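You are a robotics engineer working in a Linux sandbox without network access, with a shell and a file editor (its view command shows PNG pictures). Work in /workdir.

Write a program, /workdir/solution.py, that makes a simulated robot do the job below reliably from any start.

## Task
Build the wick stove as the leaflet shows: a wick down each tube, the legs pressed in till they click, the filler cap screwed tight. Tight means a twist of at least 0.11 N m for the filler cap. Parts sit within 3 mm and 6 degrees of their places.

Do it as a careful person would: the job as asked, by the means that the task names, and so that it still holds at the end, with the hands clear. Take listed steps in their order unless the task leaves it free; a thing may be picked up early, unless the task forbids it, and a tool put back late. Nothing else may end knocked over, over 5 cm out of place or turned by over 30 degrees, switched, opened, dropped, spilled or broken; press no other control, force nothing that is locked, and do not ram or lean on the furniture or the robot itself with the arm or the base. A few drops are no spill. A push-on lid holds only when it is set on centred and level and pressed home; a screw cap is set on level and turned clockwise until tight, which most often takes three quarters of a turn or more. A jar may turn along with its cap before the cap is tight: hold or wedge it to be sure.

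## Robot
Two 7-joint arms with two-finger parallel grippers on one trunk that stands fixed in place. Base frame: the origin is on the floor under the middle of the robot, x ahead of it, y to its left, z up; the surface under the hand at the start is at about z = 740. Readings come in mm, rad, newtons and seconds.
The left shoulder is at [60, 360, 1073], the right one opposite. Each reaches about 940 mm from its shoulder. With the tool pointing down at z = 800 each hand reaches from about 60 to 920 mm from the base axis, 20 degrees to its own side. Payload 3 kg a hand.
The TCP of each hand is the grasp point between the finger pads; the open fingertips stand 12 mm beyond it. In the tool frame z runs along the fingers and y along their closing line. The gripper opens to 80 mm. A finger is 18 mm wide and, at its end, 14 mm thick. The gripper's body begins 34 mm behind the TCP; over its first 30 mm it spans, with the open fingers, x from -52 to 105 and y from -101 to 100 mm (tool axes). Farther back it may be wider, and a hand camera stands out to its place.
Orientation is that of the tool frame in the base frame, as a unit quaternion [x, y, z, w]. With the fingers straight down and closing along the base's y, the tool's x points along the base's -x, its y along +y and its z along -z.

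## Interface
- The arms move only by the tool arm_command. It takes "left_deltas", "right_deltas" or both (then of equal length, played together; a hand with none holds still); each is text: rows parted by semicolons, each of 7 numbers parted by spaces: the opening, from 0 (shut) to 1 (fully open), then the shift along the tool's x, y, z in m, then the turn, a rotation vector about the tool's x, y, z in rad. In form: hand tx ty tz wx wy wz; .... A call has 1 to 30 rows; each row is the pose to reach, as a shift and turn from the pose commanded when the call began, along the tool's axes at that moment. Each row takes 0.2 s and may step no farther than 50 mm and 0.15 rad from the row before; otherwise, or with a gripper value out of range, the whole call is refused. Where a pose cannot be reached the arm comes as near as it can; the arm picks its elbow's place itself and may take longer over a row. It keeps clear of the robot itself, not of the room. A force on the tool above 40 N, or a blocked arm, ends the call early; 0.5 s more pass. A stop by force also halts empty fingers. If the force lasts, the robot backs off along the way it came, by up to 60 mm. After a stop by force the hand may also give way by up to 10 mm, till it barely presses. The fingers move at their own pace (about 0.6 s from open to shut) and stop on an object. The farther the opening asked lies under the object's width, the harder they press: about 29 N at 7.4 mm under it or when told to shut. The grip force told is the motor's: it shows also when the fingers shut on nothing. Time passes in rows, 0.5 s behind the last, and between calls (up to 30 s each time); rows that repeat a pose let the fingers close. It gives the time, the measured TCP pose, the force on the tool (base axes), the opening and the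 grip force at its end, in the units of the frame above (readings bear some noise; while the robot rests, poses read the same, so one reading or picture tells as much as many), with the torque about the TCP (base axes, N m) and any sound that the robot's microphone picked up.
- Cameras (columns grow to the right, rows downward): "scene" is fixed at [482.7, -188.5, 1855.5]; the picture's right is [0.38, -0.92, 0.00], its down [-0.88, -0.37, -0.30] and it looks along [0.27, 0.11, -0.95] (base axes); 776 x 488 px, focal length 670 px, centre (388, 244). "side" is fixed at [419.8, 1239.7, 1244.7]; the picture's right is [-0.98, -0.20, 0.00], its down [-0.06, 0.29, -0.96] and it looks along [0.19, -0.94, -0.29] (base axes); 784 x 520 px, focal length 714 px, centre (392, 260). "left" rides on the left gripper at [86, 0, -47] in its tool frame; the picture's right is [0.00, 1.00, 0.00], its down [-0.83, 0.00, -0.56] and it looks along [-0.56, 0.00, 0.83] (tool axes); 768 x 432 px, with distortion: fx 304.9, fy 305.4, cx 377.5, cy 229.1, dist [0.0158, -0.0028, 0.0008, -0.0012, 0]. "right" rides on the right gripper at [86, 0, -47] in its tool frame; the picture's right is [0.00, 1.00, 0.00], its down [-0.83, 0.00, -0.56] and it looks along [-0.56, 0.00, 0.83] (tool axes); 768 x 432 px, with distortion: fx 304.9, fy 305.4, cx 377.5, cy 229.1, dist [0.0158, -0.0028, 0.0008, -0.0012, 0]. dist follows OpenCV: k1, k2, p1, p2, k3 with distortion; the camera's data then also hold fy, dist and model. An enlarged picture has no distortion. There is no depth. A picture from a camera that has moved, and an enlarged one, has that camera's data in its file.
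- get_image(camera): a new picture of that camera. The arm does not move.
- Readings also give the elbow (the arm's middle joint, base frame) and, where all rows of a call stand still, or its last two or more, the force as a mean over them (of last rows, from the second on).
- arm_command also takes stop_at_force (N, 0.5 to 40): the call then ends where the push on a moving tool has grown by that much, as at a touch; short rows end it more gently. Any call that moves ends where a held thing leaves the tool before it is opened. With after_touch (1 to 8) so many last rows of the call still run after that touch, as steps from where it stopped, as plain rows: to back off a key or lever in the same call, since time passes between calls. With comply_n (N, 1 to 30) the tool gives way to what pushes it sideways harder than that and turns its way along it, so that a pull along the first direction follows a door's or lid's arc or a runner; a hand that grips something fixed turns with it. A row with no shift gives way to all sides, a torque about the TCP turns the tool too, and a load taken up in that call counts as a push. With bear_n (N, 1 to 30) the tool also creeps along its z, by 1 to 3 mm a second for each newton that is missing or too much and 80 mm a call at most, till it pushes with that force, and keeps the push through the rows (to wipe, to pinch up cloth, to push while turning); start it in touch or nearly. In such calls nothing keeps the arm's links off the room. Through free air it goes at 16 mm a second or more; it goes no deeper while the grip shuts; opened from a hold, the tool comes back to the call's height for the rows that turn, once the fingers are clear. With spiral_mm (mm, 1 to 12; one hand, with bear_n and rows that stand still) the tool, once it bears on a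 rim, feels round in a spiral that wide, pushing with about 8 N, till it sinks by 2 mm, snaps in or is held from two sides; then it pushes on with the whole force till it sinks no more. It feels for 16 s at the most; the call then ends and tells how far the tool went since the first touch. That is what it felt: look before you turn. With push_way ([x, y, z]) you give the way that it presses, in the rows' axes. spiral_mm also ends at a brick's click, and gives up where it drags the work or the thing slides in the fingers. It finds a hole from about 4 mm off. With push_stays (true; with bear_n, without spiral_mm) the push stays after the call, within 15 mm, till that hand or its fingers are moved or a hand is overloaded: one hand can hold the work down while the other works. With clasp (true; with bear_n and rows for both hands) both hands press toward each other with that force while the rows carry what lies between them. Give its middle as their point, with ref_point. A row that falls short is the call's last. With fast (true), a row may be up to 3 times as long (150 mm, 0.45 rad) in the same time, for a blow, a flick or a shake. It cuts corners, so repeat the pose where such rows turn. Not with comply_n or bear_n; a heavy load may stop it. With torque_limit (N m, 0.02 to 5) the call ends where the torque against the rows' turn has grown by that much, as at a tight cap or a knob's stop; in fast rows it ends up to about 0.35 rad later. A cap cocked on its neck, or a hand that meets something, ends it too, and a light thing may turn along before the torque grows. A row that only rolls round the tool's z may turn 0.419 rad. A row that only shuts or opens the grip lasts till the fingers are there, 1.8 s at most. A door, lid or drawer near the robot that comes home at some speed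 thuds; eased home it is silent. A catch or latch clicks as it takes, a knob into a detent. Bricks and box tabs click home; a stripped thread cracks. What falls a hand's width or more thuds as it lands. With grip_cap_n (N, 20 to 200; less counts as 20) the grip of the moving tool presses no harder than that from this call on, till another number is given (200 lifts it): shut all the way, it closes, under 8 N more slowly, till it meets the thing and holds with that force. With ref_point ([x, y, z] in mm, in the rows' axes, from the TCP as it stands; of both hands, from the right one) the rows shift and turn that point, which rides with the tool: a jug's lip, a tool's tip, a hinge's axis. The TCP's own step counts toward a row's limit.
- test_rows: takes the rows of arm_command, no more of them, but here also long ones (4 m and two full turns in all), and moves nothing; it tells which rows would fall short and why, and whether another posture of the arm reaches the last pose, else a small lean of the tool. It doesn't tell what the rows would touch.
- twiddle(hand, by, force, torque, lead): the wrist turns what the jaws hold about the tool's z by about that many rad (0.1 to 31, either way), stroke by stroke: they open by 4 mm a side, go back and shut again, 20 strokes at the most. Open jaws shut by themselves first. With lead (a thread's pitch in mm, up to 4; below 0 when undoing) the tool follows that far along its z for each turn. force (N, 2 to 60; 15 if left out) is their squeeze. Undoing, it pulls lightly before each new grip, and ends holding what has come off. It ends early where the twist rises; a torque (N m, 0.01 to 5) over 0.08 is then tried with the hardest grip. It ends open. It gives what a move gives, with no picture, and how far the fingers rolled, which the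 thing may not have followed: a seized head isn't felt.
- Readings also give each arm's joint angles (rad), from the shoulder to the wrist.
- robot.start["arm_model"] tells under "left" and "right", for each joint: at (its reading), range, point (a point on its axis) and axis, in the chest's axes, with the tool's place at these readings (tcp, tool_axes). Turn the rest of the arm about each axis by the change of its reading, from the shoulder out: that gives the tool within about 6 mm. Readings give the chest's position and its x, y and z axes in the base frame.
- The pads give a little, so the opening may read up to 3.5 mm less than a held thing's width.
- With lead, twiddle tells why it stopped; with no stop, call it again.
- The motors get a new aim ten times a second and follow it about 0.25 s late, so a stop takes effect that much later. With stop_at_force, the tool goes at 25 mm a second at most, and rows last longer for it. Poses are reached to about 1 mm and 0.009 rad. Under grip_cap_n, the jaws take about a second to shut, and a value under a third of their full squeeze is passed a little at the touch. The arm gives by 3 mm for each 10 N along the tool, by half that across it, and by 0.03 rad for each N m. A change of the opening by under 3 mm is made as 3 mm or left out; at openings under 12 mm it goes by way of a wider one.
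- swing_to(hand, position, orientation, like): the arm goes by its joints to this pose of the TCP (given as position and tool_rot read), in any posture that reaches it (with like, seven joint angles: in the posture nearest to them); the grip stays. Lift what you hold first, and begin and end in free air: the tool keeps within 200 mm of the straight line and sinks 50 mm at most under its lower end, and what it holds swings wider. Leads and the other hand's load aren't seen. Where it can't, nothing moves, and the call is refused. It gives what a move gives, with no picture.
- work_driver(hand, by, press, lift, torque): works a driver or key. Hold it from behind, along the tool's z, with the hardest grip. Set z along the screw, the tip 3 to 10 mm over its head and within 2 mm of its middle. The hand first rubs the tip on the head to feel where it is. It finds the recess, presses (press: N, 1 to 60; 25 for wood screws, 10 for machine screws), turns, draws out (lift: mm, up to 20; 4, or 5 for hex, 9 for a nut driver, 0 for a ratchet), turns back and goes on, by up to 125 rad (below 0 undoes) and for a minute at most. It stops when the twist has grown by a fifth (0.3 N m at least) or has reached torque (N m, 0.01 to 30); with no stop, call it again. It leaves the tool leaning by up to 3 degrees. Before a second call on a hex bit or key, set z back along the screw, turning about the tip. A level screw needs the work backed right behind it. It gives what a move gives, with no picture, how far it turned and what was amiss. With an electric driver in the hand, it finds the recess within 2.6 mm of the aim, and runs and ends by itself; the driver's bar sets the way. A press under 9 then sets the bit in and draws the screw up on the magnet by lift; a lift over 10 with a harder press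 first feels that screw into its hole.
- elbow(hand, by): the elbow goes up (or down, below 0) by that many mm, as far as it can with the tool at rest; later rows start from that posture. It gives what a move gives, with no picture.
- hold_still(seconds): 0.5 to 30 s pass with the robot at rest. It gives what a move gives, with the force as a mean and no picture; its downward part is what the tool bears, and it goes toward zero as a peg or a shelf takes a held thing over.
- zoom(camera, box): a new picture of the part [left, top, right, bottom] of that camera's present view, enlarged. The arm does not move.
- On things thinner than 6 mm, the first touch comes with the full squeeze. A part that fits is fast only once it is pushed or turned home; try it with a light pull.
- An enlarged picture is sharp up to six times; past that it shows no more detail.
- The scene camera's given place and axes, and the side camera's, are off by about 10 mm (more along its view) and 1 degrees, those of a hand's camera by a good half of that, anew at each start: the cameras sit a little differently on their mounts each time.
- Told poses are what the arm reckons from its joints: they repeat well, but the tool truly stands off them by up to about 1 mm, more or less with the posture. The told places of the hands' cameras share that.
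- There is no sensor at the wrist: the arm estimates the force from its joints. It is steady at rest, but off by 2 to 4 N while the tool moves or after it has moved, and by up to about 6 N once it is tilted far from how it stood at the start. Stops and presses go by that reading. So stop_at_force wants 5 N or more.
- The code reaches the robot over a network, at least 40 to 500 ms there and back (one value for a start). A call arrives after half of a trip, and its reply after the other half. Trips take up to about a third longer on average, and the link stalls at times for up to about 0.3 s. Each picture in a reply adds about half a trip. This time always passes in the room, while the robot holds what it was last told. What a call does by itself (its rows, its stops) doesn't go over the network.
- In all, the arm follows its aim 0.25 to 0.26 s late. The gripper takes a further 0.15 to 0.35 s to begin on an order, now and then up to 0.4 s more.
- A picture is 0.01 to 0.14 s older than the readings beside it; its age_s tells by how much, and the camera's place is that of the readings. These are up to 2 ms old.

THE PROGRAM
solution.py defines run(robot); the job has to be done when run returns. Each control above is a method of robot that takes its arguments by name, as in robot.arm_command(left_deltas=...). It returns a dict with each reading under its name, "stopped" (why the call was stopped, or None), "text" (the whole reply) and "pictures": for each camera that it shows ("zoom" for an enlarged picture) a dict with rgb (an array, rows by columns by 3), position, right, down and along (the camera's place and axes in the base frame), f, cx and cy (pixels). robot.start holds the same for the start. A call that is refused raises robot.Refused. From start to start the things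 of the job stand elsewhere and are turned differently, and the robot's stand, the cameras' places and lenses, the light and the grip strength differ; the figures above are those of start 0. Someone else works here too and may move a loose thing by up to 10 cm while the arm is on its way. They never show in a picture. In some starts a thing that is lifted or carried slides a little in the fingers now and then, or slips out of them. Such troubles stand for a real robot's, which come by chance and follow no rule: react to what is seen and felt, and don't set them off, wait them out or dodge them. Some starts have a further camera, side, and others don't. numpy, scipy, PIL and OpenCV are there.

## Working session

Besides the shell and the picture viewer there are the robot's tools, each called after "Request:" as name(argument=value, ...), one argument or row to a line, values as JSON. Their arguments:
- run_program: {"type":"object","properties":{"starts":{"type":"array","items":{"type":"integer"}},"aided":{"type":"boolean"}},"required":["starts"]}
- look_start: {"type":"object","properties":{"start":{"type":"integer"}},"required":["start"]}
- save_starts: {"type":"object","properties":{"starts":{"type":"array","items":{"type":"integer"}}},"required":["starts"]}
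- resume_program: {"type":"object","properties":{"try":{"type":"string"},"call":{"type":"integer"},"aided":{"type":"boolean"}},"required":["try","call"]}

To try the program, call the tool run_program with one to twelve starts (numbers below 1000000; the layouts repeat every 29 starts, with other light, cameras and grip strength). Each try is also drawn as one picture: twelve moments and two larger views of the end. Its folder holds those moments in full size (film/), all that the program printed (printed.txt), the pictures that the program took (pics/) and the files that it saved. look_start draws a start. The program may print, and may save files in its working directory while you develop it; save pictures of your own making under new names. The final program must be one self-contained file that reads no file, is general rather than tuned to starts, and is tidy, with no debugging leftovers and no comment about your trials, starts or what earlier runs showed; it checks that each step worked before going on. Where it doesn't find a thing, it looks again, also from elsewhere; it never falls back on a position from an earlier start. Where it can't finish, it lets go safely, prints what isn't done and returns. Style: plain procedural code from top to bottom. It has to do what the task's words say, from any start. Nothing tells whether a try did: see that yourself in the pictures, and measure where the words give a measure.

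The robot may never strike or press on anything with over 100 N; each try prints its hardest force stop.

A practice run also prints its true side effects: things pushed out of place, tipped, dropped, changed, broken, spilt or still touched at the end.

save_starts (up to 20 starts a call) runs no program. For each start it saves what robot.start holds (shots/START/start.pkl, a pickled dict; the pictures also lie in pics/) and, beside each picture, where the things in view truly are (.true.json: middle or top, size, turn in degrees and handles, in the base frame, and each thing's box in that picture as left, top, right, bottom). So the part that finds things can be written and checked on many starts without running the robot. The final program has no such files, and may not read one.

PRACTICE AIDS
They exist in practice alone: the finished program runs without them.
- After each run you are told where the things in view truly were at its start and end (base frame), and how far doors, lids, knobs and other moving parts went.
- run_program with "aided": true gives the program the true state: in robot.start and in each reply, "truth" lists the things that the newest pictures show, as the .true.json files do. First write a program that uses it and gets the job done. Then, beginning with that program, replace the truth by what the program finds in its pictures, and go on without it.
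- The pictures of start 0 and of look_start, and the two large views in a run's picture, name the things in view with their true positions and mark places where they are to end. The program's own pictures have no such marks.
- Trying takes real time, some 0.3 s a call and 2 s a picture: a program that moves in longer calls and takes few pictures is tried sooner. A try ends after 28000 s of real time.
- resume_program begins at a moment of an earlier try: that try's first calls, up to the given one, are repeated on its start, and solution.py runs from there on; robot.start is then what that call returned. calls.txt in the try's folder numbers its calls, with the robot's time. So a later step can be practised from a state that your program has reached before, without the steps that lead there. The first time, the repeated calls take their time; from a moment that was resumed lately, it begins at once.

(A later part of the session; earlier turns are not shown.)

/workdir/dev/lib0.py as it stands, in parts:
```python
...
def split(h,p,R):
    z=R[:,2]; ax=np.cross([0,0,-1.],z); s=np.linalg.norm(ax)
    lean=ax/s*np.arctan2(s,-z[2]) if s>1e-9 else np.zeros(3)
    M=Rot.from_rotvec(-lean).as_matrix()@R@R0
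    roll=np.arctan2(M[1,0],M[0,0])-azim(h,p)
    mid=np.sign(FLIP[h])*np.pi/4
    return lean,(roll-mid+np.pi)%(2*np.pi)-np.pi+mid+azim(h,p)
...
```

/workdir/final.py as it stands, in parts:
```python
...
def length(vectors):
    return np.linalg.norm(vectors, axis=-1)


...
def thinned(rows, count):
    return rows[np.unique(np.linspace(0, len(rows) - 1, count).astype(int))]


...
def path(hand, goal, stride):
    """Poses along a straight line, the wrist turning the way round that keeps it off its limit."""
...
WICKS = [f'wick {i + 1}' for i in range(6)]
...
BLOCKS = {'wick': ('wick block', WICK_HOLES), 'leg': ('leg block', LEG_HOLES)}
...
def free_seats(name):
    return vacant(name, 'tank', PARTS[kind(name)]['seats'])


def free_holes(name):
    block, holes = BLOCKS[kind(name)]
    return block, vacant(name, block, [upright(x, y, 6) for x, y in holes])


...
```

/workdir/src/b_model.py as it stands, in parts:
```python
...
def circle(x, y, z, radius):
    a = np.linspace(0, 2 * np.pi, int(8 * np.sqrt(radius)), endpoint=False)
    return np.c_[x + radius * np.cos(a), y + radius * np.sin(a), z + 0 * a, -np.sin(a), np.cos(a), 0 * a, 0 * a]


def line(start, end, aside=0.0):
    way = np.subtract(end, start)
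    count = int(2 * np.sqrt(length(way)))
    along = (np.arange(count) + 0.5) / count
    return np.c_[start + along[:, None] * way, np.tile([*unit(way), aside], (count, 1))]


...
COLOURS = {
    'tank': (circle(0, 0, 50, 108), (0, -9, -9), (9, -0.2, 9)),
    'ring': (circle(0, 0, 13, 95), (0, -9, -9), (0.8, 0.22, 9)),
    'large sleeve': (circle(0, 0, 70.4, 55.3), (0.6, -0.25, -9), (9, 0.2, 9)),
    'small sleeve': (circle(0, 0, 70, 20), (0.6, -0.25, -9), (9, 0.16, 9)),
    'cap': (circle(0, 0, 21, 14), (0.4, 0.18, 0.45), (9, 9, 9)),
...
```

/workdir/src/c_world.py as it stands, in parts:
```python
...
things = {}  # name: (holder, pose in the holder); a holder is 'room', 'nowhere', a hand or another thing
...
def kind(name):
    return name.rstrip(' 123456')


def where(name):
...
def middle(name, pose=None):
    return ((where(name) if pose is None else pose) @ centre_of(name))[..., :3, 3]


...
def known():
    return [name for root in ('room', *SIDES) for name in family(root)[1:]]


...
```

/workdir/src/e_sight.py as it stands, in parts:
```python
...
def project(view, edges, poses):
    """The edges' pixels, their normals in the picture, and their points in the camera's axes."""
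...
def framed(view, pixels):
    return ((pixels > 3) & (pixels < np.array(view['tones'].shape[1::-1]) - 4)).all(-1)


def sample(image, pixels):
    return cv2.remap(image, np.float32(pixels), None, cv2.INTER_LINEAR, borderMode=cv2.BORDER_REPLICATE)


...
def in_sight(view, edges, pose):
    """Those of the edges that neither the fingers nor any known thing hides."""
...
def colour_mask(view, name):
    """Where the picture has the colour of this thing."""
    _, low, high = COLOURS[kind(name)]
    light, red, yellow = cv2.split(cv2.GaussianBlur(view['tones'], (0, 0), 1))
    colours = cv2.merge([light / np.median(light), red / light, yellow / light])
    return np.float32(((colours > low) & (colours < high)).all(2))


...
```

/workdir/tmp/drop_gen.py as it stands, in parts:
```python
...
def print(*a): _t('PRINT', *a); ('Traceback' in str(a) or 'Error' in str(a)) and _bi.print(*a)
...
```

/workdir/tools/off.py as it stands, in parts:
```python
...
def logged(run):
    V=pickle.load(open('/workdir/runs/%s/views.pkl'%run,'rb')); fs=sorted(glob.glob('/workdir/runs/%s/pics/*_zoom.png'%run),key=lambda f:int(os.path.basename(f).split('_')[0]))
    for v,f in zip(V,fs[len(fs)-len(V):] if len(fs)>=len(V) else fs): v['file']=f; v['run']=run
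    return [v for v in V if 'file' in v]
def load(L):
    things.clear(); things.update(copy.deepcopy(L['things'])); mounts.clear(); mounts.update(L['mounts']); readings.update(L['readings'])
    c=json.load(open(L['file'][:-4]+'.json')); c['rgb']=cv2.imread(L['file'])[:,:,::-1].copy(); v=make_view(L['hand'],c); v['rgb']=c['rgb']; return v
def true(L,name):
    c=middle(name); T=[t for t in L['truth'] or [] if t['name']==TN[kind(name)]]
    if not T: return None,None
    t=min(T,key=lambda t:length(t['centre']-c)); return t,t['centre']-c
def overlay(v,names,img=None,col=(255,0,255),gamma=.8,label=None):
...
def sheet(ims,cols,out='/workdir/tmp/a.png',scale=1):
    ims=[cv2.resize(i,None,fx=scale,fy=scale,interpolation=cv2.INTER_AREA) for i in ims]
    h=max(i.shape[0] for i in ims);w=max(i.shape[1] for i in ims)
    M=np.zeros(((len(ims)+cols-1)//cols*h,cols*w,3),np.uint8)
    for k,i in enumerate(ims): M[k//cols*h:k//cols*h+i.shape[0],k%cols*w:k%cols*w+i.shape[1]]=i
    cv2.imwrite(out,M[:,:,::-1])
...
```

```bash
cd /workdir && cat src/g_plan.py src/z_dev.py; cat tools/off.py; cat tools/mkslip.sh; cat tools/tr.sh
```

```text
# ---------------------------------------------------------------- choosing grips and places

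def grips_across(radius, heights, tilts):
    """Grips on a round part. Those from its side keep the fingertips within it, as it may lie on the table."""
    grips = []
    for height in heights:
        for tilt in tilts:
            depth = 12 * abs(np.sin(np.radians(tilt))) + 9 * abs(np.cos(np.radians(tilt)))
            back = max(0, depth - radius - 0.7) if abs(tilt + 90) < 20 else 0
            grips.append(tool_pose((back, 0, height), 0, tilt))
    return grips


WICKS = [f'wick {i + 1}' for i in range(6)]
LEGS = [f'leg {i + 1}' for i in range(3)]
SLEEVES = ['small sleeve', 'large sleeve']
# The sleeves stand loose, so they are checked again once the legs have clicked, and after any trouble.
ORDER = ['cap', *WICKS, *SLEEVES, *LEGS, *SLEEVES, 'ring']
ALL_ROUND = upright(yaw=np.radians(range(0, 360, 10)))
# width: what the jaws read on it. opening: how wide they come to it. seats: where it ends on the tank.
# above: how far over its seat it is let go. entry: how far it goes in till there. slack: how much higher it may stop.
# grips: tool poses on it, the best first. low_grips: those that leave its top free for the other hand.
PARTS = {
    'cap': dict(
        width=31, opening=46, seats=[upright(97, 0, 71.7)], above=5.6, entry=9, slack=2.5,
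        grips=grips_across(16, [14], [0]) + grips_across(16, [17], (15, 30)) + grips_across(16, [24], (0, 15, 30))
        + [tool_pose((back, 0, 11), 0, tilt) for back in (2, 8) for tilt in (-90, -75, -105, 90, 105)],
        low_grips=grips_across(16, (6, -2), (180, 195, 210))),
    'wick': dict(
        width=7, opening=22, seats=[upright(x, y, 50) for x, y in TUBES], above=25, entry=21, slack=10,
        grips=grips_across(4, [50], (20, 10, 30, 0)) + grips_across(4, (50, 32), (-90, -60)),
        low_grips=grips_across(4, [12], (-90, -105, -120, -150))),
    'small sleeve': dict(
        width=55, opening=72, seats=[upright(z=95)], above=0, entry=18, slack=3,
        grips=grips_across(28, [50], (20, 10, 30, 0, -90, -75, -105, -60)),
        low_grips=grips_across(28, [14], (-90, -105, -120, -150, 180))),
    'large sleeve': dict(
        width=4, opening=15, seats=[upright(z=95)], above=0, entry=18, slack=3,
        grips=[tool_pose((0, y, 64), 0, tilt) for tilt in (20, 30, 36, 0) for y in (-55.3, 55.3)],
        low_grips=[]),
    'leg': dict(
        width=11, opening=26, seats=[upright(x, y, 50.5) for x, y in SOCKETS], above=0, entry=20, slack=10,
        grips=grips_across(5.5, [100], (20, 10, 30)) + grips_across(5.5, (75, 105), (-90, -75, -60)),
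        low_grips=grips_across(5.5, (45, 15), (-90, -105, -120, -150, 180))),
    'ring': dict(
        width=5, opening=22, seats=[upright(z=168.3)], above=0, entry=14, slack=3,
        grips=[tool_pose((56, 0, 21), np.pi, tilt) for tilt in (10, 0, 20, 30)]
        + [tool_pose((56, 0, 21), 0, tilt) for tilt in (0, -15, 20)],
        low_grips=[tool_pose((56, 0, 16), heading, tilt) for tilt in (180, 195) for heading in (0, np.pi)]),
}
# The tank's handles: the boss in its middle, and the sockets for the legs.
BOSS = dict(width=47, opening=64, spots=[(0, 0, 110)], tilts=(0, 12, 25))
SOCKET = dict(width=21, opening=36, spots=[(x, y, 69) for x, y in SOCKETS], tilts=(0, 15, 30, -25))
BLOCKS = {'wick': ('wick block', WICK_HOLES), 'leg': ('leg block', LEG_HOLES)}


def turns(name):
    """The turns about its own axis that leave a part looking the same."""
    return ALL_ROUND[::12] if name == 'ring' else ALL_ROUND


def alike(name):
    return combined(turns(name), ends(name)[:2 if kind(name) in ('wick', 'large sleeve') else 1])


def vacant(name, holder, places):
    others = [things[other][1] for other in held_by(holder) if kind(other) == kind(name) and other != name]
    return np.array([place for place in places if all(length((place - other)[:2, 3]) > 10 for other in others)])


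def free_seats(name):
    return vacant(name, 'tank', PARTS[kind(name)]['seats'])


def free_holes(name):
    block, holes = BLOCKS[kind(name)]
    return block, vacant(name, block, [upright(x, y, 6) for x, y in holes])


def obstacle_maps(name):
    return height_map(name, 2), height_map(name, 12)


def pose_costs(hand, poses, maps, opening):
    """How awkward or cramped each tool pose is: infinite where it cannot be taken."""
    spare = -np.maximum(overreach(hand, poses), overreach(hand, raised(poses, 70)))
    tip, flange = (SIDES[hand] * (poses[:, 1, 3] - back * poses[:, 1, 2]) for back in (0, 207))
    costs = 0.3 * (20 - spare).clip(0) + 20 * sideways(hand, poses) + 60 * abs(poses[:, 2, 1])
    costs += 0.02 * abs(lean_and_swivel(hand, poses)[1]) + 20 * (0.3 - abs(wrist_bend(hand, poses))).clip(0)
    for pose in shunned:
        costs += 30 * ((apart(pose, poses) < 20) & (angle_between(pose, poses) < 0.4))
    open_ = easy(hand, poses) & (spare > 2) & (wrist_bend(hand, poses) > -0.45)
    open_ &= (np.minimum(tip, flange) > -200) & (flange < np.maximum(tip + 10, 480))
    tight, roomy = (clearance(heights, apply(poses[open_], hand_points(opening))) for heights in maps)
    costs[open_] += np.where(tight > -2, 8 * (3 - tight).clip(0) + 0.5 * (10 - roomy).clip(0, 20), np.inf)
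    return np.where(open_, costs, np.inf)


def grip_costs(hand, name, poses, grips, maps):
    """For each grip: the cost of the handiest of these poses of the part, and that pose."""
    costs = np.array([pose_costs(hand, poses @ grip, maps, PARTS[kind(name)]['opening']) for grip in grips])
    return costs.min(1), poses[costs.argmin(1)]


def table_spots(name):
    """A few free spots on the table that are handy for both arms, each with every heading."""
    spots = grid(range(600, 841, 30), range(-390, 421, 30), TABLE)
    spots = spots[clearance(height_map(name, 2 * int(length(skin(name)).max() / 2) + 20), spots[:, None]) > -1]
    spots = spots[np.argsort(np.max([length(spots - shoulder(hand)) for hand in SIDES], 0))[:8]]
    return combined(frame(spots), ALL_ROUND[::2])


def destinations(name):
    """Holders and places for a part, the best first: its seats, standing elsewhere, or lying in the open.

    A cap cannot be passed from hand to hand while held from the side, so it is laid down to topple onto its top.
    """
    yield 'tank', combined(raised(free_seats(name), PARTS[kind(name)]['above']), alike(name))
    if kind(name) in BLOCKS:
        block, holes = free_holes(name)
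        yield block, combined(holes, alike(name))
    else:
        yield 'room', table_spots(name)
    lying = sloped((-122, 120) if name == 'cap' else [-90])
    lying = raised(lying, -apply(lying, skin(name))[..., 2].min(1)) @ inverse(centre_of(name))
    yield 'room', combined(table_spots(name), lying)


def plan(name):
    """Choose a hand and a grip that suit both where the part is and where it goes next, and note its pose to match.

    Give these, the grip for the other hand if that has to take the part over, and the holder and places that suit.
    """
    part, maps = PARTS[kind(name)], obstacle_maps(name)
    grips, low = part['grips'] + part['low_grips'], len(part['grips'])
    taking = {hand: grip_costs(hand, name, where(name) @ alike(name), grips, maps) for hand in SIDES}
    for holder, places in destinations(name):
        options = []
        setting = {hand: grip_costs(hand, name, where(holder) @ places, grips, maps)[0] for hand in SIDES}
        for hand in SIDES:
            for i, cost in enumerate(taking[hand][0] + max(0, -middle(name)[1] * SIDES[hand] / 15)):
                options.append((cost + i + setting[hand][i], hand, i, i))
                if i >= low:
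                    options += [(cost + i + 50 + j + setting[other_hand(hand)][j], hand, i, j) for j in range(low)]
        if options and min(options)[0] < np.inf:
            _, hand, i, j = min(options)
            note(name, taking[hand][1][i])
            return hand, grips[i], None if i == j else grips[j], holder, places
    return None


def ways_out(name):
    """Shifts by which a cramped part could slide into the open, the best first. A lying one goes lengthwise."""
    axis, heights = where(name)[:3, 2], height_map(name)
    points = apply(where(name) @ centre_of(name), skin(name))
    turns_off = upright(yaw=np.radians([0, 8, -8, 180, 188, 172])) if abs(axis[2]) < 0.9 else ALL_ROUND[::3]
    shifts = (turns_off[:, :3, :3] @ unit(axis * (1, 1, 0) + (1e-3, 0, 0)))[:, None] * np.arange(0, 121, 15)[:, None]
    gaps, x, y = clearance(heights, points + shifts[..., None, :]), *cells(points + shifts[..., None, :]).T
    distances = 2 * cv2.distanceTransform(np.uint8(heights < points[:, 2].min() + 4), cv2.DIST_L2, 5)
    worth = distances[y, x].clip(0, 50).mean(0).T - 0.05 * length(shifts) - 0.6 * gaps.clip(0) / (1 + len(shunned))
    middles = middle(name) + shifts
    worth -= 0.5 * ((570 - middles[..., 0]).clip(0) + (length(middles[..., :2]) - 830).clip(0))
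    open_ = (gaps > min(0, gaps[0, 0]) - 2).cumprod(1) * (worth > worth[0, 0]) > 0
    return shifts[open_][np.argsort(-worth[open_])]


def plan_drag(name, shift):
    """How the shut fingertips make a part go this shift: pushing it from behind, or else pressing on its flat top.

    Give the hand, the tool pose in which they touch down, and their shifts from there.
    """
    track, maps = upright(*middle(name), np.arctan2(shift[1], shift[0])), obstacle_maps(name)
    points = apply(inverse(track) @ where(name) @ centre_of(name), skin(name))
    (rear, side, bottom), top = points.min(0), points[:, 2].max()
    tools = combined(ALL_ROUND[::3], [tool_pose((0, 0, 0), 0, tilt) @ upright(z=-12) for tilt in (0, 15, 30, -15)])
    methods = [(grid(rear - 18, np.linspace(-8, 8, 7), bottom + 3), np.linspace(UP, UP + shift + 7 * unit(shift), 25))]
    if abs(where(name)[2, 2]) > 0.9:
        methods += [(grid(*[(0, side, -side)] * 2, top), np.linspace(0, shift, 25) - 2.5 * UP)]
    for spots, shifts in methods:
        poses = combined(track @ frame(spots), tools)
        costs = np.repeat(length(spots[:, :2]), len(tools)) + 20 * abs(np.sin(2 * yaw_of(inverse(track) @ poses)))
        costs = {hand: costs + np.mean([pose_costs(hand, step @ poses, maps, 0) for step in frame(shifts[::8])], 0)
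                 for hand in SIDES}
        hand = min(SIDES, key=lambda side: costs[side].min())
        if costs[hand].min() < np.inf:
            return hand, poses[costs[hand].argmin()], shifts
    return None


def stretch(tanks):
    """For each of these poses of the tank: how far its boss or its farthest open seat lies beyond easy reach."""
    excess = [arm_length(SIDES, tanks) - 800]
    for name in set(ORDER) - set(held_by('tank')):
        hands = [hand for hand in SIDES if hand == nearer_hand(middle(name))
                 or middle(name)[1] * SIDES[hand] > -150 and arm_length([hand], where(name)) < 780]
        handy = {'cap': 755, 'ring': 800, 'leg': 825}.get(kind(name), 830)
        excess += [arm_length(hands, tanks @ seat) - handy for seat in free_seats(name)]
    return np.max(excess, 0)


def tank_spots():
    """The poses to which the tank can be slid without meeting anything, the best first."""
    here = where('tank')
    others = np.vstack([outline(name) for name in held_by('room')])[::2, :2]
    others = others[length(others - here[:2, 3]) > 121]
    spots = poses_around(here, 240, 10)
    spots = spots[spots[:, 0, 3] >= min(690, here[0, 3] - 1)]
    gaps = np.array([length(here[:2, 3] + share * (spots[:, None, :2, 3] - here[:2, 3]) - others).min(1) - 120
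                     for share in np.linspace(0, 1, 9)])
    spots = combined(spots[gaps.min(0) >= min(20, gaps[0, 0] - 1)], ALL_ROUND)
    effort = length(spots[:, :2, 3] - here[:2, 3]) + 60 * length(spots[:, :2, 0] - here[:2, 0])
    if things['cap'][0] == 'room':
        effort += 10 * np.maximum(0, 180 - length(spots[:, :2, 3] - where('cap')[:2, 3]))
    return spots[np.argsort(20 * stretch(spots).clip(-8) + effort)]


def plan_slide(spot, handle):
    """A hand, a grip on this handle, and the poses through which these take the tank toward the spot.

    By a socket the tank is not turned, and only drawn part of the way.
    """
    here, shares, maps = where('tank'), np.linspace(0, 1 if handle is BOSS else 0.5, 31), obstacle_maps(None)
    turn = yaw_of(inverse(here) @ spot) if handle is BOSS else 0
    track = frame(np.outer(shares, (spot - here)[:3, 3])) @ here @ upright(yaw=shares * turn)
    grips = combined(ALL_ROUND, [tool_pose((0, 0, tilt / 9), 0, tilt) for tilt in handle['tilts']])
    grips = combined(frame(handle['spots']), grips)
    poses, least, best = combined(track, grips), np.inf, None
    for hand in SIDES:
        steps = (easy(hand, poses) & (overreach(hand, poses) < -4)).reshape(len(track), -1).cumprod(0).sum(0)
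        costs = pose_costs(hand, here @ grips, maps, handle['opening'])
        costs += np.where(steps > 4, 15 * grips[:, 2, 0] - steps, np.inf)
        if costs.min() < least:
            least, best = costs.min(), (hand, handle, grips[costs.argmin()], track[1:steps[costs.argmin()]])
    return best


# ---------------- development harness (not part of the final program) ----------------
import pickle as _pk, copy as _cp, traceback as _tb, time as _tm, builtins as _bi
_L = dict(views=[], truth=None, log=open('trace.txt', 'w'), n=0, tag='', hook=None)
_TN = {'tank': 'stove tank', 'ring': 'pan ring', 'large sleeve': 'large burner sleeve', 'small sleeve': 'small burner sleeve',
       'cap': 'filler cap', 'leg block': 'leg block', 'wick block': 'wick block', 'wick': 'cotton wick', 'leg': 'stove leg'}
def _t(*a): _bi.print('%3d %6.1f' % (_L['n'], readings.get('t', 0)), *a, file=_L['log'], flush=True)
def print(*a): _t('PRINT', *a); _bi.print('#%d' % _L['n'], *[str(x)[:700] for x in a])
def _r(x, n=1): return np.round(np.array(x, float), n).tolist()
def _state(): return dict(things=_cp.deepcopy(things), mounts=dict(mounts), openings=dict(openings), heard=set(heard),
                          readings={k: v for k, v in readings.items() if k not in ('pictures', 'truth')})
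class _Robot:
    def __init__(s, r): s._r = r; s.start = r.start; s.Refused = r.Refused
    def __getattr__(s, name):
        def f(**k):
            r = getattr(s._r, name)(**k); _L['n'] += 1
            if r.get('pictures'): _L['truth'] = r.get('truth')
            else:
                h = k.get('hand') or ('left' if 'left_deltas' in k else 'right')
                if h + '_position' in r:
                    st = [x.name for x in _tb.extract_stack()[:-1] if x.name not in ('command', 'send_rows', 'f', 'run', '_run', 'fit_part', '<module>', '_run_code', '_run_module_as_main')][-3:]
                    _t('/'.join(st), h[0], r[h + '_position'], 'F', r[h + '_ft_force'], 'Mz', r[h + '_moment'][2], 'w', r[h + '_width'], 'g', r[h + '_grasp_force'],
                       'q', _r(r[h + '_joint angles']), 'STOP ' + r['stopped'] if r['stopped'] else '', *[l for l in r['text'].split('\n') if 'heard' in l])
            return r
        return f
def _true(name):
    c = middle(name); T = [t for t in _L['truth'] or [] if t['name'] == _TN[kind(name)]]
    if not T: return None, None
    t = min(T, key=lambda t: length(t['centre'] - c)); return t, t['centre'] - c
def _err(name):
    if name not in known(): return 'lost'
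    t, e = _true(name)
    return 'at %s tilt %.0f' % (_r(middle(name), 0), np.degrees(np.arccos(where(name)[2, 2].clip(-1, 1)))) + (' true-est %s tilt %s' % (_r(e), t['tilt']) if t else '')
_take = take_view
def take_view(robot, hand, points=None):
    v = _take(robot, hand, points)
    _L['views'].append(dict(n=_L['n'], hand=hand, truth=_L['truth'], tag='', stack=[x.name for x in _tb.extract_stack()[-6:-1]], **_state()))
    return v
def _wrap(fn, i, show=False):
    def f(*a, **k):
        t0 = _tm.process_time(); r = fn(*a, **k)
        if 'search' not in [x.name for x in _tb.extract_stack()]:
            (print if show else _t)('  ' + fn.__name__, a[i], '' if r is None else _r(r, 2), _err(a[i]), '%.0fs' % (_tm.process_time() - t0))
        return r
    return f
settle, search, search_fallen, sits = (_wrap(f, 1) for f in (settle, search, search_fallen, sits))
measure_held, find_fallen = _wrap(measure_held, 2), _wrap(find_fallen, 1)
_plan = plan
def plan(name):
    t0 = _tm.process_time(); r = _plan(name)
    _L.setdefault('plans', []).append(dict(n=_L['n'], name=name, **_state()))
    if not r: return r
    g = r[1]
    _t('  plan', name, r[0], 'tilt %.0f' % np.degrees(np.arctan2(g[0, 2], -g[2, 2])), '' if r[2] is None else 'HANDOVER', r[3], _r(np.unique(r[4][:, 2, 2].round(1))), '%.1fs' % (_tm.process_time() - t0))
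    return r
_recover = recover
def recover(robot, name):
    if 'truth' in robot.start:
        robot.get_image(camera='scene')
        _t(' truly', [(t['centre'], t['tilt']) for t in _L['truth'] or [] if t['name'] == _TN[kind(name)] and (t['tilt'] > 3 or kind(name) not in BLOCKS)])
    _recover(robot, name)
_run = run
def run(robot):
    t0 = _tm.process_time()
    try: _run(_Robot(robot))
    except Exception: print(_tb.format_exc()[-700:])
    _pk.dump(_L.get('plans'), open('plans.pkl', 'wb')); _pk.dump(_L['views'], open('views.pkl', 'wb')); print('cpu %.0f s, %d views' % (_tm.process_time() - t0, len(_L['views'])))
"""offline access to logged views:  exec(open('tools/off.py').read())"""
import sys,glob,json,pickle,os,copy,time
exec(''.join(open(f).read() for f in sorted(glob.glob('/workdir/src/[a-y]_*.py'))))
np.set_printoptions(precision=2,suppress=True,linewidth=200)
TN={'tank':'stove tank','ring':'pan ring','large sleeve':'large burner sleeve','small sleeve':'small burner sleeve','cap':'filler cap','leg block':'leg block','wick block':'wick block','wick':'cotton wick','leg':'stove leg'}
HH={'tank':52,'ring':15.5,'large sleeve':35,'small sleeve':36,'cap':11,'leg block':15,'wick block':13,'wick':31.5,'leg':65.5}
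def logged(run):
    V=pickle.load(open('/workdir/runs/%s/views.pkl'%run,'rb')); fs=sorted(glob.glob('/workdir/runs/%s/pics/*_zoom.png'%run),key=lambda f:int(os.path.basename(f).split('_')[0]))
    for v,f in zip(V,fs[len(fs)-len(V):] if len(fs)>=len(V) else fs): v['file']=f; v['run']=run
    return [v for v in V if 'file' in v]
def load(L):
    things.clear(); things.update(copy.deepcopy(L['things'])); mounts.clear(); mounts.update(L['mounts']); readings.update(L['readings'])
    c=json.load(open(L['file'][:-4]+'.json')); c['rgb']=cv2.imread(L['file'])[:,:,::-1].copy(); v=make_view(L['hand'],c); v['rgb']=c['rgb']; return v
def true(L,name):
    c=middle(name); T=[t for t in L['truth'] or [] if t['name']==TN[kind(name)]]
    if not T: return None,None
    t=min(T,key=lambda t:length(t['centre']-c)); return t,t['centre']-c
def overlay(v,names,img=None,col=(255,0,255),gamma=.8,label=None):
    if img is None: img=(255*(v['rgb']/255.)**gamma).astype(np.uint8)
    for name in names:
        if name not in known(): continue
        px,n,_=project(v,in_sight(v,edges_of(name),where(name)),where(name))
        for p,m in zip(px,n):
            t=np.array([m[1],-m[0]])*2
            cv2.line(img,tuple(np.round((p-t)*16).astype(int).tolist()),tuple(np.round((p+t)*16).astype(int).tolist()),col,1,cv2.LINE_AA,4)
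    if label: cv2.putText(img,label,(5,22),0,.7,(0,255,255),2)
    return img
def sheet(ims,cols,out='/workdir/tmp/a.png',scale=1):
    ims=[cv2.resize(i,None,fx=scale,fy=scale,interpolation=cv2.INTER_AREA) for i in ims]
    h=max(i.shape[0] for i in ims);w=max(i.shape[1] for i in ims)
    M=np.zeros(((len(ims)+cols-1)//cols*h,cols*w,3),np.uint8)
    for k,i in enumerate(ims): M[k//cols*h:k//cols*h+i.shape[0],k%cols*w:k%cols*w+i.shape[1]]=i
    cv2.imwrite(out,M[:,:,::-1])
def tagged(run,name,tag,d=0):
    V=logged(run); return V[[i for i,v in enumerate(V) if v['tag']==(name,tag)][0]+d]
def load_plan(run,n):
    P=[p for p in pickle.load(open('/workdir/runs/%s/plans.pkl'%run,'rb')) if p['n']==n][0]
    things.clear(); things.update(copy.deepcopy(P['things'])); mounts.update(P['mounts']); readings.update(P['readings']); return P['name']
cd /workdir; python -c "
import sys
open('tmp/drop_gen.py','w').write(open('dev/slip.py').read() % (repr(sys.argv[2:]), int(sys.argv[1])))" "$@"; bash build.sh tmp/drop_gen.py
# usage: tr.sh run from to
awk -v a=$2 -v b=$3 '$1>=a && $1<=b' runs/$1/trace.txt | sed -e 's/stopped in row [0-9]* ([a-z]* hand): //; s/; the commanded pose now lies on the row.s line, as far along as the tool got//; s/; the commanded pose is now the measured one//; s/the force on the tool changed by as much as was asked/force/; s/q \[[^]]*\]//; s/<module>\///; s/fit_part\///; s/\.[0-9]\([],]\)/\1/g; s/bring_tank_near/btn/; s/Mz [-0-9.]* //; s/, /,/g; s/  */ /g' | cut -c1-${4:-170}
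```

```bash
cd /workdir && bash tools/tr.sh 034_start45 285 350; cat dev/slip.py
```

```text
285 536.5 pick/grasp/feel l [676,326,795] F [-2,-0,0] w 22.4 g 0.1 
286 540.0 pick/grasp/set_jaws l [676,326,795] F [-2,-0,1] w 7.7 g 28.5 
287 541.5 pick/move l [676,326,825] F [-1,-1,0] w 7.7 g 28.9 
288 542.9 rise/rise/move l [675,326,951] F [-2,-2,0] w 7.7 g 29.3 
289 544.9 measure_held wick 2 1.0 at [675,327,934] tilt 0 true-est [0,-0,-0] tilt 0 0s
290 544.9 set_in/travel/move l [698,-2,952] F [-0,-0,-1] w 7.7 g 28.6 
291 548.0 set_in/travel/move l [697,-3,920] F [-0,-0,0] w 7.7 g 28.9 
292 549.0 measure_held wick 2 1.0 at [697,-3,903] tilt 0 true-est [0,-0,-0] tilt 0 0s
293 549.0 settle tank [0,599] at [738,-2,792] tilt 0 true-est [0,-0,-0] tilt 0 0s
294 549.0 set_in/move l [697,-2,892] F [-2,-0,0] w 7.7 g 29.3 
295 551.1 set_in/feel l [697,-2,861] F [-0,0,1] w 7.7 g 29.4 
296 554.0 leave/let_go/set_jaws l [697,-2,861] F [-0,0,1] w 21.7 g 0.1 
297 555.2 rise/rise/move l [697,-2,915] F [-1,-0,0] w 21.7 g 0.1 
298 556.4 settle tank [0,582] at [738,-2,792] tilt 0 true-est [0,-0,-0] tilt 0 0s
298 556.4 sits wick 2 1.0 at [698,-3,822] tilt 0 true-est [0,-0,0] tilt 0 0s
298 556.4 plan wick 3 left tilt 0 tank [-1,1] 0.2s
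299 556.4 grasp/travel/move l [642,279,913] F [-1,0,1] w 21.7 g 0.2 
300 560.1 settle wick block [0.91,351] at [662,284,753] tilt 0 true-est [0,-1,-0] tilt 0 0s
301 560.1 pick/grasp/move l [642,282,833] F [-2,0,0] w 21.7 g 0.1 
302 563.0 settle wick block [0.93,313] at [662,284,753] tilt 0 true-est [0,-0,0] tilt 0 0s
303 563.0 pick/grasp/feel l [642,280,796] F [-2,0,0] w 21.7 g 0.3 
304 566.5 pick/grasp/set_jaws l [642,280,796] F [-2,0,0] w 7.7 g 28.6 
305 567.9 pick/move l [641,280,825] F [-1,-1,0] w 7.7 g 29.5 
306 569.4 pick/rise l [641,281,862] F [-1,-0,0] w 15.7 g 0.1 
307 570.8 pick/rise/set_jaws l [641,281,862] F [-1,-0,0] w 0.0 g 23.0 
308 572.2 PRINT DROP wick 3
309 572.2 free_hands/set_jaws l [641,281,862] F [-1,-0,0] w 12.0 g 0.0 
310 573.8 rise/rise/move l [642,280,950] F [-0,-1,-0] w 12.0 g 0.0 
311 575.4 truly []
312 575.4 views_of/travel/move l [511,208,979] F [-0,-0,1] w 80.0 g 0.0 
314 578.5 views_of/travel/move l [535,386,980] F [-2,-1,0] w 80.0 g 0.0 
316 580.5 views_of/travel/move l [674,368,980] F [0,-0,2] w 80.0 g 0.1 
318 582.3 views_of/travel/move l [651,189,979] F [-2,1,0] w 80.0 g 0.0 
319 584.3 search_fallen wick 3 0.0 lost 10s
320 584.3 views_of/travel/move l [535,247,980] F [-0,-1,0] w 80.0 g 0.0 
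322 597.0 views_of/travel/move l [546,425,980] F [-2,-0,0] w 80.0 g 0.0 
324 599.0 views_of/travel/move l [684,419,981] F [-0,1,0] w 80.0 g 0.0 
326 600.7 views_of/travel/move l [674,239,979] F [-0,0,1] w 80.0 g 0.1 
327 602.6 search_fallen wick 3 0.0 lost 10s
328 602.6 views_of/travel/move l [512,42,981] F [-0,-0,1] w 80.0 g 0.1 
330 615.6 views_of/travel/move l [591,201,978] F [-1,1,2] w 80.0 g 0.0 
332 617.6 views_of/travel/move l [718,142,981] F [-3,-1,0] w 80.0 g 0.1 
334 619.3 views_of/travel/move l [638,-20,979] F [-0,-1,1] w 80.0 g 0.1 
335 621.2 search_fallen wick 3 0.0 lost 12s
336 621.2 views_of/travel/move l [777,243,979] F [-0,0,1] w 80.0 g 0.0 
338 636.6 views_of/travel/move l [782,425,979] F [-0,0,0] w 80.0 g 0.0 
340 638.8 views_of/travel/move l [820,418,979] F [-1,0,0] w 80.0 g 0.1 
342 640.5 views_of/travel/move l [820,240,979] F [-1,-0,0] w 80.0 g 0.0 
343 642.5 search_fallen wick 3 1.0 at [892,201,742] tilt 10 true-est [-203,45,34] tilt 0 8s
344 642.5 views_of/travel/move l [756,135,980] F [-1,1,1] w 80.0 g 0.1 
346 652.8 views_of/travel/move l [791,312,980] F [-2,0,0] w 80.0 g 0.1 
348 654.8 views_of/travel/move l [819,286,980] F [-1,0,1] w 80.0 g 0.2 
350 656.4 views_of/travel/move l [821,110,979] F [-0,-0,-0] w 80.0 g 0.0 

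# ---- simulated slips (development only): each listed part is let fall at a random point of its lift
_DROP = %s
_S = dict(count=0, log='', rng=None, bad=0)
_rise, _fit_part, _SKIP = rise, fit_part, [n for n in ORDER if '-' + n in _DROP or ('only' in _DROP and n not in _DROP)]
def print(*a): _t('PRINT', *a); ('Traceback' in str(a) or 'Error' in str(a)) and _bi.print(*a)
def rise(robot, hand):
    _S['rng'] = _S['rng'] or np.random.default_rng(int(robot.start['pictures']['left']['rgb'].sum()) + %d)
    name = (held_by(hand) + [None])[0]
    if name not in _DROP or _tb.extract_stack()[-2].name != 'pick':
        return _rise(robot, hand)
    _DROP.remove(name)
    poses = path(hand, aloft(hand, where(hand)), 20)
    k = max(0, _S['rng'].integers(-2, len(poses) + 1))
    poses = ([where(hand)] + poses + [poses[-1]] * 3)[:k + 3]
    rows = [((readings[hand + '_width'] + 8) / 80 if i >= k else 0, *s[:3, 3] / 1000, *turn_of(s)) for i, s in enumerate(inverse(where(hand)) @ poses)]
    readings.update(robot.arm_command(**{hand + '_deltas': ';'.join(' '.join('%%.6f' %% v for v in r) for r in rows)}))
    lose(name)
    set_jaws(robot, hand, 0)
    T = [t for t in robot.get_image(camera='scene')['truth'] if t['name'] == _TN[kind(name)]]
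    others = [middle(o) for o in known() if kind(o) == kind(name)]
    T = [t for t in T if all(length(t['centre'] - o) > 5 for o in others)]
    _S['log'] += '\n #%%d %%s k%%d %%s' %% (_L['n'], name, k, ' '.join('%%d,%%d,%%d/%%d' %% (*t['centre'], t['tilt']) for t in T))
    raise Trouble('DROP ' + name)
def fit_part(robot, name):
    if name in _SKIP: return True
    if _S['bad'] >= 2 or _S['count'] > 10:
        _S['log'] += ' GIVE UP ' + name; _SKIP.append(name); _S.update(bad=0, count=0); return True
    new = things[name][0] != 'tank'
    _S['count'] += new
    try:
        if name == 'ring' and set(LEGS) & set(_SKIP) and name not in _DROP:
            name in known() or recover(robot, name); _S['log'] += ' found'; return True
        r = _fit_part(robot, name)
        if r and new: _S.update(bad=0, count=0)
        _S['log'] += ' r' if not r else ' ok' if new else ''
        return r
    except Exception as x:
        e = str(x); _S['bad'] += 'nowhere' in e
        _S['log'] += '' if 'DROP' in e else ' d' if 'cramped' in e else ' N' if 'nowhere' in e else ' X' if 'no hand' in e else ' (#%%d %%s)' %% (_L['n'], e[4:44])
        if not isinstance(x, (Trouble, robot.Refused)): _bi.print(_tb.format_exc()[-600:])
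        if _S['bad'] >= 2 or _S['count'] > 10:
            _S['log'] += ' GIVE UP'; _SKIP.append(name); _S.update(bad=0, count=0)
        raise
_run0 = _run
def _run(robot):
    _run0(robot)
    _bi.print(_S['log'])
```

```bash
cd /workdir && cat > tmp/v.py <<'E'
exec(open('tools/off.py').read())
V=[v for v in logged('034_start45') if 312<=v['n']<=319]
ims=[]
for L in V:
    v=load(L); ims.append(overlay(v,['wick block']+WICKS))
    print([(t['centre'],t['tilt']) for t in L['truth'] if t['name']=='cotton wick'])
sheet(ims,2,scale=.8)
print({n:(things[n][0],middle(n).round()) for n in WICKS})
E
python tmp/v.py
```

```text
[([759.0, 32.0, 821.0], 0), ([698.0, -3.0, 822.0], 0), ([643.0, 281.0, 778.0], 0), ([683.0, 286.0, 777.0], 0), ([649.0, 241.0, 777.0], 0), ([689.0, 247.0, 777.0], 0)]
[([759.0, 32.0, 821.0], 0), ([698.0, -3.0, 822.0], 0), ([643.0, 281.0, 778.0], 0), ([683.0, 286.0, 777.0], 0), ([649.0, 241.0, 777.0], 0), ([689.0, 247.0, 777.0], 0)]
[([759.0, 32.0, 821.0], 0), ([698.0, -3.0, 822.0], 0), ([643.0, 281.0, 778.0], 0), ([683.0, 286.0, 777.0], 0), ([649.0, 241.0, 777.0], 0), ([689.0, 247.0, 777.0], 0)]
[([759.0, 32.0, 821.0], 0), ([698.0, -3.0, 822.0], 0), ([643.0, 281.0, 778.0], 0), ([683.0, 286.0, 777.0], 0), ([649.0, 241.0, 777.0], 0), ([689.0, 247.0, 777.0], 0)]
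{'wick 1': ('tank', array([759.,  33., 822.])), 'wick 2': ('tank', array([698.,  -3., 822.])), 'wick 3': ('nowhere', array([643., 281., 843.])), 'wick 4': ('wick block', array([682., 287., 778.])), 'wick 5': ('wick block', array([649., 241., 777.])), 'wick 6': ('wick block', array([688., 247., 777.]))}
```

View /workdir/tmp/a.png

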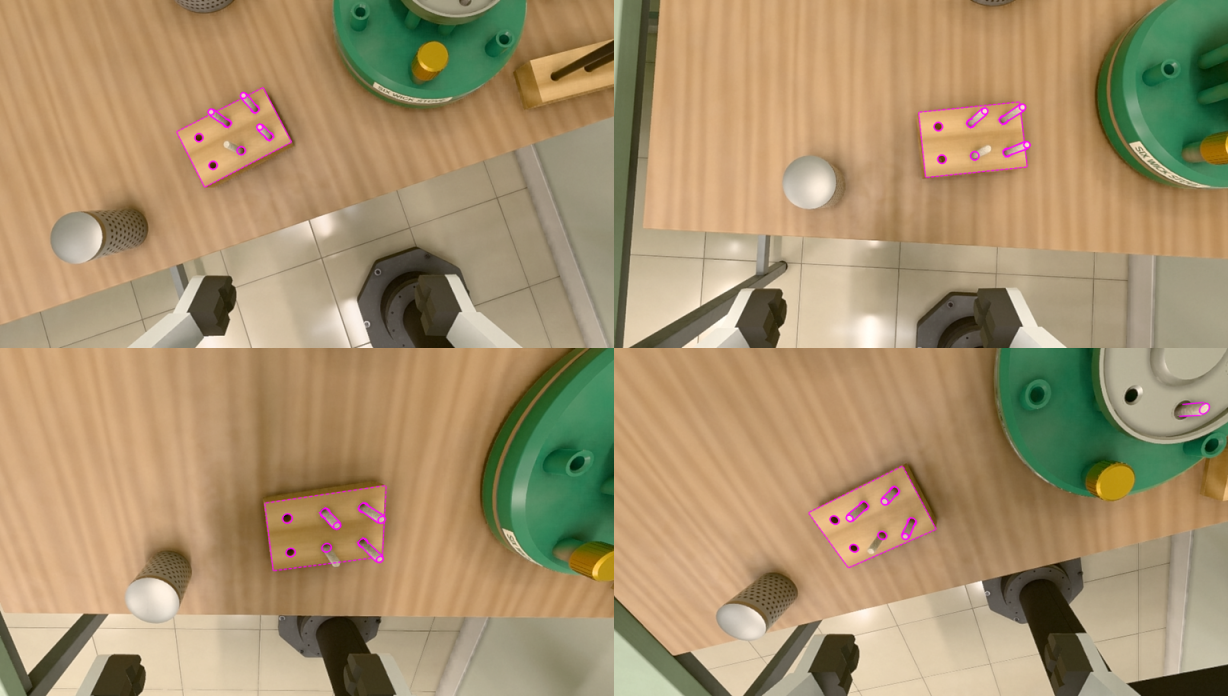

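```bash
cd /workdir && cat > tmp/v.py <<'E'
exec(open('tools/off.py').read())
V=[v for v in logged('034_start45') if 312<=v['n']<=319]
views=[load(L) for L in V]
name='wick 3'
homes = [('tank', free_seats(name))] + ([free_holes(name)] if kind(name) in BLOCKS else [])
holes = np.vstack([where(holder) @ places for holder, places in homes])
h=holes[np.argmin(length(holes[:,:2,3]-(643,281)))]
spots=thinned(COLOURS['wick'][0],6)
ims=[]
for v in views:
    m=colour_mask(v,name); px=project(v,spots,h)[0]
    light, red, yellow = cv2.split(cv2.GaussianBlur(v['tones'], (0, 0), 1))
    print(sample(m,px[None]), sample(red/light,px[None]), sample(light/np.median(light),px[None]), 'table', np.median(red/light), np.median(yellow/light), sample(yellow/light,px[None]))
    ims.append(np.uint8(np.dstack([m]*3)*255))
sheet(ims,2,scale=.6)
E
python tmp/v.py
```

```text
[[0. 0. 0. 0. 0. 1.]] [[0.41 0.48 0.26 0.21 0.17 0.15]] [[1.04 0.55 0.76 0.88 1.02 1.39]] table 0.40304628 0.34172305 [[0.4  0.54 0.32 0.27 0.24 0.19]]
[[0. 0. 0. 0. 0. 1.]] [[0.41 0.28 0.19 0.17 0.16 0.14]] [[1.01 0.83 1.11 1.23 1.34 1.49]] table 0.4046043 0.35007936 [[0.4  0.28 0.2  0.19 0.18 0.18]]
[[0. 0. 0. 0. 0. 1.]] [[0.47 0.39 0.21 0.19 0.18 0.12]] [[0.73 0.42 0.74 0.82 0.9  1.15]] table 0.4062107 0.35372344 [[0.6  0.61 0.33 0.31 0.29 0.21]]
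[[0.   0.   0.   0.   0.   0.77]] [[0.43 0.5  0.33 0.26 0.22 0.16]] [[0.95 0.54 0.59 0.72 0.76 1.23]] table 0.3884244 0.32759434 [[0.41 0.58 0.46 0.38 0.35 0.22]]
```

```bash
cd /workdir && ls runs | sed 's/_start.*//' | uniq -c | tail -15; ls shots | wc -l; cat > tmp/col.py <<'E'
exec(open('tools/off.py').read())
from multiprocessing import Pool
def one(run):
    try: V=logged(run)
    except Exception as e: return None
    out={}
    for L in [v for v in V if 'find' in v['stack']][:3]:
        later=[v for v in V if v['n']>L['n'] and len(v['mounts'])==2 and 'grasp' in v['stack']]
        if not later: continue
        L=dict(L); L['things']=later[0]['things']; L['mounts']=later[0]['mounts']
        v=load(L)
        light, red, yellow = cv2.split(cv2.GaussianBlur(v['tones'], (0, 0), 1))
        C=cv2.merge([light / np.median(light), red / light, yellow / light])
        for name in known():
            if kind(name) in COLOURS:
                e=in_sight(v, COLOURS[kind(name)][0], where(name))
                if len(e)>5:
                    c=np.median(sample(C,project(v,e,where(name))[0][None])[0],0)
                    out.setdefault(kind(name),[]).append((*c,np.median(C[...,1]),np.median(C[...,2])))
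    return run,out
runs=sorted(os.path.basename(r) for p in ('027','028','029','030','032','034') for r in glob.glob('runs/%s_*'%p) if os.path.isdir(r))
R=[r for r in Pool(8).map(one,runs) if r]
pickle.dump(R,open('tmp/col.pkl','wb'))
for k in COLOURS:
    A=np.array([c for _,o in R for c in o.get(k,[])])
    print(k,len(A),COLOURS[k][1:])
    for i,n in enumerate(['light','red','yellow','medred','medyel']): print('   ',n,np.percentile(A[:,i],[0,2,10,50,90,98,100]))
E
python tmp/col.py
```

```text
      4 020
      6 021
      4 022
     10 023
      1 024
      1 025
      8 026
      8 027
      1 028
      8 029
      8 030
      1 031
     12 032
     10 033
      8 034
15
tank 117 ((0, -9, -9), (9, -0.2, 9))
    light [0.62 0.64 0.65 0.68 0.76 0.79 0.79]
    red [-1.36 -1.28 -1.24 -1.14 -0.96 -0.91 -0.9 ]
    yellow [0.32 0.34 0.41 0.47 0.56 0.67 0.7 ]
    medred [0.04 0.09 0.23 0.3  0.38 0.41 0.42]
    medyel [0.22 0.24 0.28 0.33 0.4  0.47 0.48]
ring 117 ((0, -9, -9), (0.8, 0.22, 9))
    light [0.32 0.32 0.33 0.35 0.37 0.38 0.42]
    red [-0.4  -0.2  -0.19 -0.02  0.09  0.11  0.15]
    yellow [-0.    0.03  0.14  0.24  0.36  0.5   0.51]
    medred [0.04 0.09 0.23 0.3  0.38 0.41 0.42]
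    medyel [0.22 0.24 0.28 0.33 0.4  0.47 0.48]
large sleeve 102 ((0.6, -0.25, -9), (9, 0.2, 9))
    light [0.61 0.85 0.92 0.98 1.13 1.19 1.25]
    red [-0.17 -0.    0.01  0.08  0.14  0.18  0.24]
    yellow [0.05 0.08 0.14 0.18 0.23 0.33 0.35]
    medred [0.04 0.2  0.23 0.31 0.38 0.4  0.42]
    medyel [0.24 0.26 0.29 0.34 0.4  0.46 0.48]
small sleeve 94 ((0.6, -0.25, -9), (9, 0.16, 9))
    light [0.99 1.   1.03 1.31 1.47 1.64 1.73]
    red [-0.25 -0.11 -0.09 -0.    0.05  0.06  0.07]
    yellow [-0.06  0.01  0.04  0.09  0.18  0.2   0.21]
    medred [0.04 0.18 0.23 0.32 0.38 0.4  0.42]
    medyel [0.24 0.26 0.3  0.34 0.4  0.46 0.48]
cap 108 ((0.4, 0.18, 0.45), (9, 9, 9))
    light [0.74 0.75 0.78 0.85 1.23 1.39 1.43]
    red [0.12 0.23 0.31 0.44 0.53 0.55 0.58]
    yellow [0.36 0.41 0.56 1.02 1.07 1.12 1.14]
    medred [0.04 0.2  0.23 0.31 0.39 0.41 0.42]
    medyel [0.22 0.26 0.29 0.34 0.4  0.47 0.48]
wick 2 ((0.8, -0.25, -9), (9, 0.16, 9))
    light [1.36 1.36 1.36 1.38 1.39 1.4  1.4 ]
    red [0.02 0.02 0.02 0.03 0.03 0.03 0.03]
    yellow [0.16 0.16 0.16 0.16 0.17 0.17 0.17]
    medred [0.25 0.25 0.25 0.26 0.26 0.26 0.26]
    medyel [0.32 0.32 0.32 0.33 0.34 0.34 0.34]
leg 0 ((0, -9, -9), (0.7, 9, 9))Traceback (most recent call last):
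  File "/workdir/tmp/col.py", line 27, in <module>
    for i,n in enumerate(['light','red','yellow','medred','medyel']): print('   ',n,np.percentile(A[:,i],[0,2,10,50,90,98,100]))
                                                                                                  ~^^^^^
IndexError: too many indices for array: array is 1-dimensional, but 2 were indexed
```

```bash
cd /workdir && cat > tmp/col.py <<'E'
exec(open('tools/off.py').read())
from multiprocessing import Pool
def cols(v):
    light, red, yellow = cv2.split(cv2.GaussianBlur(v['tones'], (0, 0), 1))
    return cv2.merge([light / np.median(light), red / light, yellow / light])
def one(run):
    try: V=logged(run)
    except Exception as e: return None
    out={}; cast={}
    for L in [v for v in V if 'calibrate' in v['stack'] and 'find' not in v['stack']]:
        later=[v for v in V if v['n']>L['n'] and L['hand'] in v['mounts']]
        if not later: continue
        L=dict(L); L['things']=later[0]['things']; L['mounts']=later[0]['mounts']
        v=load(L)
        cast[L['hand']]=np.median(sample(cols(v),project(v,circle(0,0,104,15),where('tank'))[0][None])[0],0)
    if len(cast)<2: return None
    for L in [v for v in V if 'find' in v['stack'] and len(v['mounts'])==2][:3]+[v for v in V if 'views_of' in v['stack']][:24]:
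        if 'find' in L['stack']:
            later=[v for v in V if v['n']>L['n'] and len(v['mounts'])==2 and 'grasp' in v['stack']]
            if not later: continue
            L=dict(L); L['things']=later[0]['things']; L['mounts']=later[0]['mounts']
        v=load(L); C=cols(v)
        for name in known():
            if kind(name) in COLOURS and (('find' in L['stack']) != (kind(name) in BLOCKS)):
                t,err=true(L,name)
                if t is None or length(err)>3: continue
                e=in_sight(v, COLOURS[kind(name)][0], where(name)) if kind(name) not in BLOCKS else line((0,0,35),(0,0,60))
                px=project(v,e,where(name))[0]
                if len(e)>5 and framed(v,px).all():
                    c=np.median(sample(C,px[None])[0],0)
                    out.setdefault(kind(name),[]).append((*c,*(c-cast[L['hand']])[1:]))
        if 'find' in L['stack']:
            c=np.percentile(C.reshape(-1,3),70,axis=0); out.setdefault('table',[]).append((*c,*(c-cast[L['hand']])[1:]))
    out['cast']=[(*c,0,0) for c in cast.values()]
    return run,out
runs=sorted(os.path.basename(r) for p in ('023','026','027','028','029','030','032','034') for r in glob.glob('runs/%s_*'%p) if os.path.isdir(r))
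R=[r for r in Pool(8).map(one,runs) if r]
for k in [*COLOURS,'table','cast']:
    A=np.array([c for _,o in R for c in o.get(k,[])])
    print(k,len(A),COLOURS.get(k,[0])[1:])
    for i,n in enumerate(['light','red','yellow','relred','relyel']): print('   %7s'%n,np.percentile(A[:,i],[0,2,10,50,90,98,100]))
E
python tmp/col.py
```

```text
tank 97 ((0, -9, -9), (9, -0.2, 9))
     light [0.58 0.64 0.65 0.68 0.77 0.79 0.79]
       red [-1.32 -1.26 -1.21 -1.1  -0.92 -0.89 -0.86]
    yellow [0.31 0.33 0.4  0.47 0.55 0.63 0.68]
    relred [-1.26 -1.22 -1.16 -1.07 -0.91 -0.85 -0.84]
    relyel [0.21 0.21 0.24 0.28 0.31 0.33 0.35]
ring 72 ((0, -9, -9), (0.8, 0.22, 9))
     light [0.32 0.32 0.33 0.35 0.38 0.38 0.42]
       red [-0.2  -0.19 -0.18 -0.    0.09  0.13  0.14]
    yellow [0.04 0.09 0.14 0.23 0.36 0.49 0.51]
    relred [-0.12 -0.11 -0.09  0.01  0.06  0.08  0.08]
    relyel [-0.08 -0.06 -0.03  0.04  0.13  0.19  0.21]
large sleeve 78 ((0.6, -0.25, -9), (9, 0.2, 9))
     light [0.61 0.87 0.92 0.98 1.11 1.21 1.28]
       red [-0.17 -0.    0.01  0.07  0.14  0.17  0.18]
    yellow [0.04 0.06 0.13 0.17 0.22 0.31 0.32]
    relred [0.03 0.05 0.08 0.1  0.11 0.16 0.18]
    relyel [-0.07 -0.07 -0.05 -0.02  0.    0.05  0.14]
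small sleeve 68 ((0.6, -0.25, -9), (9, 0.16, 9))
     light [0.91 0.95 1.03 1.31 1.48 1.7  1.73]
       red [-0.25 -0.09 -0.09 -0.    0.05  0.07  0.07]
    yellow [-0.04  0.02  0.04  0.08  0.18  0.2   0.22]
    relred [-0.01 -0.   -0.    0.01  0.03  0.03  0.04]
    relyel [-0.15 -0.15 -0.13 -0.11 -0.05 -0.05 -0.04]
cap 81 ((0.4, 0.18, 0.45), (9, 9, 9))
     light [0.74 0.74 0.79 0.85 1.23 1.39 1.43]
       red [0.13 0.22 0.3  0.44 0.53 0.55 0.58]
    yellow [0.36 0.4  0.53 0.99 1.06 1.12 1.17]
    relred [0.23 0.25 0.34 0.47 0.49 0.51 0.52]
    relyel [0.13 0.21 0.37 0.78 0.87 0.93 1.07]
wick 650 ((0.8, -0.25, -9), (9, 0.16, 9))
     light [0.26 0.69 0.79 1.01 1.31 1.45 2.1 ]
       red [-0.25 -0.19  0.02  0.12  0.18  0.21  0.25]
    yellow [0.03 0.07 0.13 0.22 0.32 0.41 0.49]
    relred [-0.27  0.04  0.09  0.11  0.16  0.18  0.22]
    relyel [-0.12 -0.05 -0.04  0.03  0.13  0.17  0.28]
leg 145 ((0, -9, -9), (0.7, 9, 9))
     light [0.24 0.25 0.27 0.33 0.63 0.77 0.84]
       red [-0.31  0.11  0.27  0.41  0.52  0.54  0.56]
    yellow [0.21 0.33 0.51 0.66 0.76 0.79 0.82]
    relred [-0.3   0.12  0.32  0.45  0.48  0.49  0.5 ]
    relyel [0.05 0.14 0.33 0.47 0.57 0.6  0.64]
table 97 []
     light [1.07 1.07 1.08 1.1  1.17 1.2  1.2 ]
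       red [0.07 0.27 0.29 0.35 0.43 0.48 0.48]
    yellow [0.29 0.29 0.33 0.39 0.45 0.51 0.56]
    relred [0.33 0.34 0.36 0.38 0.4  0.41 0.42]
    relyel [0.13 0.14 0.16 0.19 0.22 0.25 0.26]
cast 104 []
     light [1.22 1.23 1.27 1.37 1.56 1.57 1.62]
       red [-0.28 -0.1  -0.08 -0.02  0.03  0.06  0.08]
    yellow [0.08 0.11 0.15 0.19 0.23 0.3  0.32]
    relred [0. 0. 0. 0. 0. 0. 0.]
    relyel [0. 0. 0. 0. 0. 0. 0.]
```

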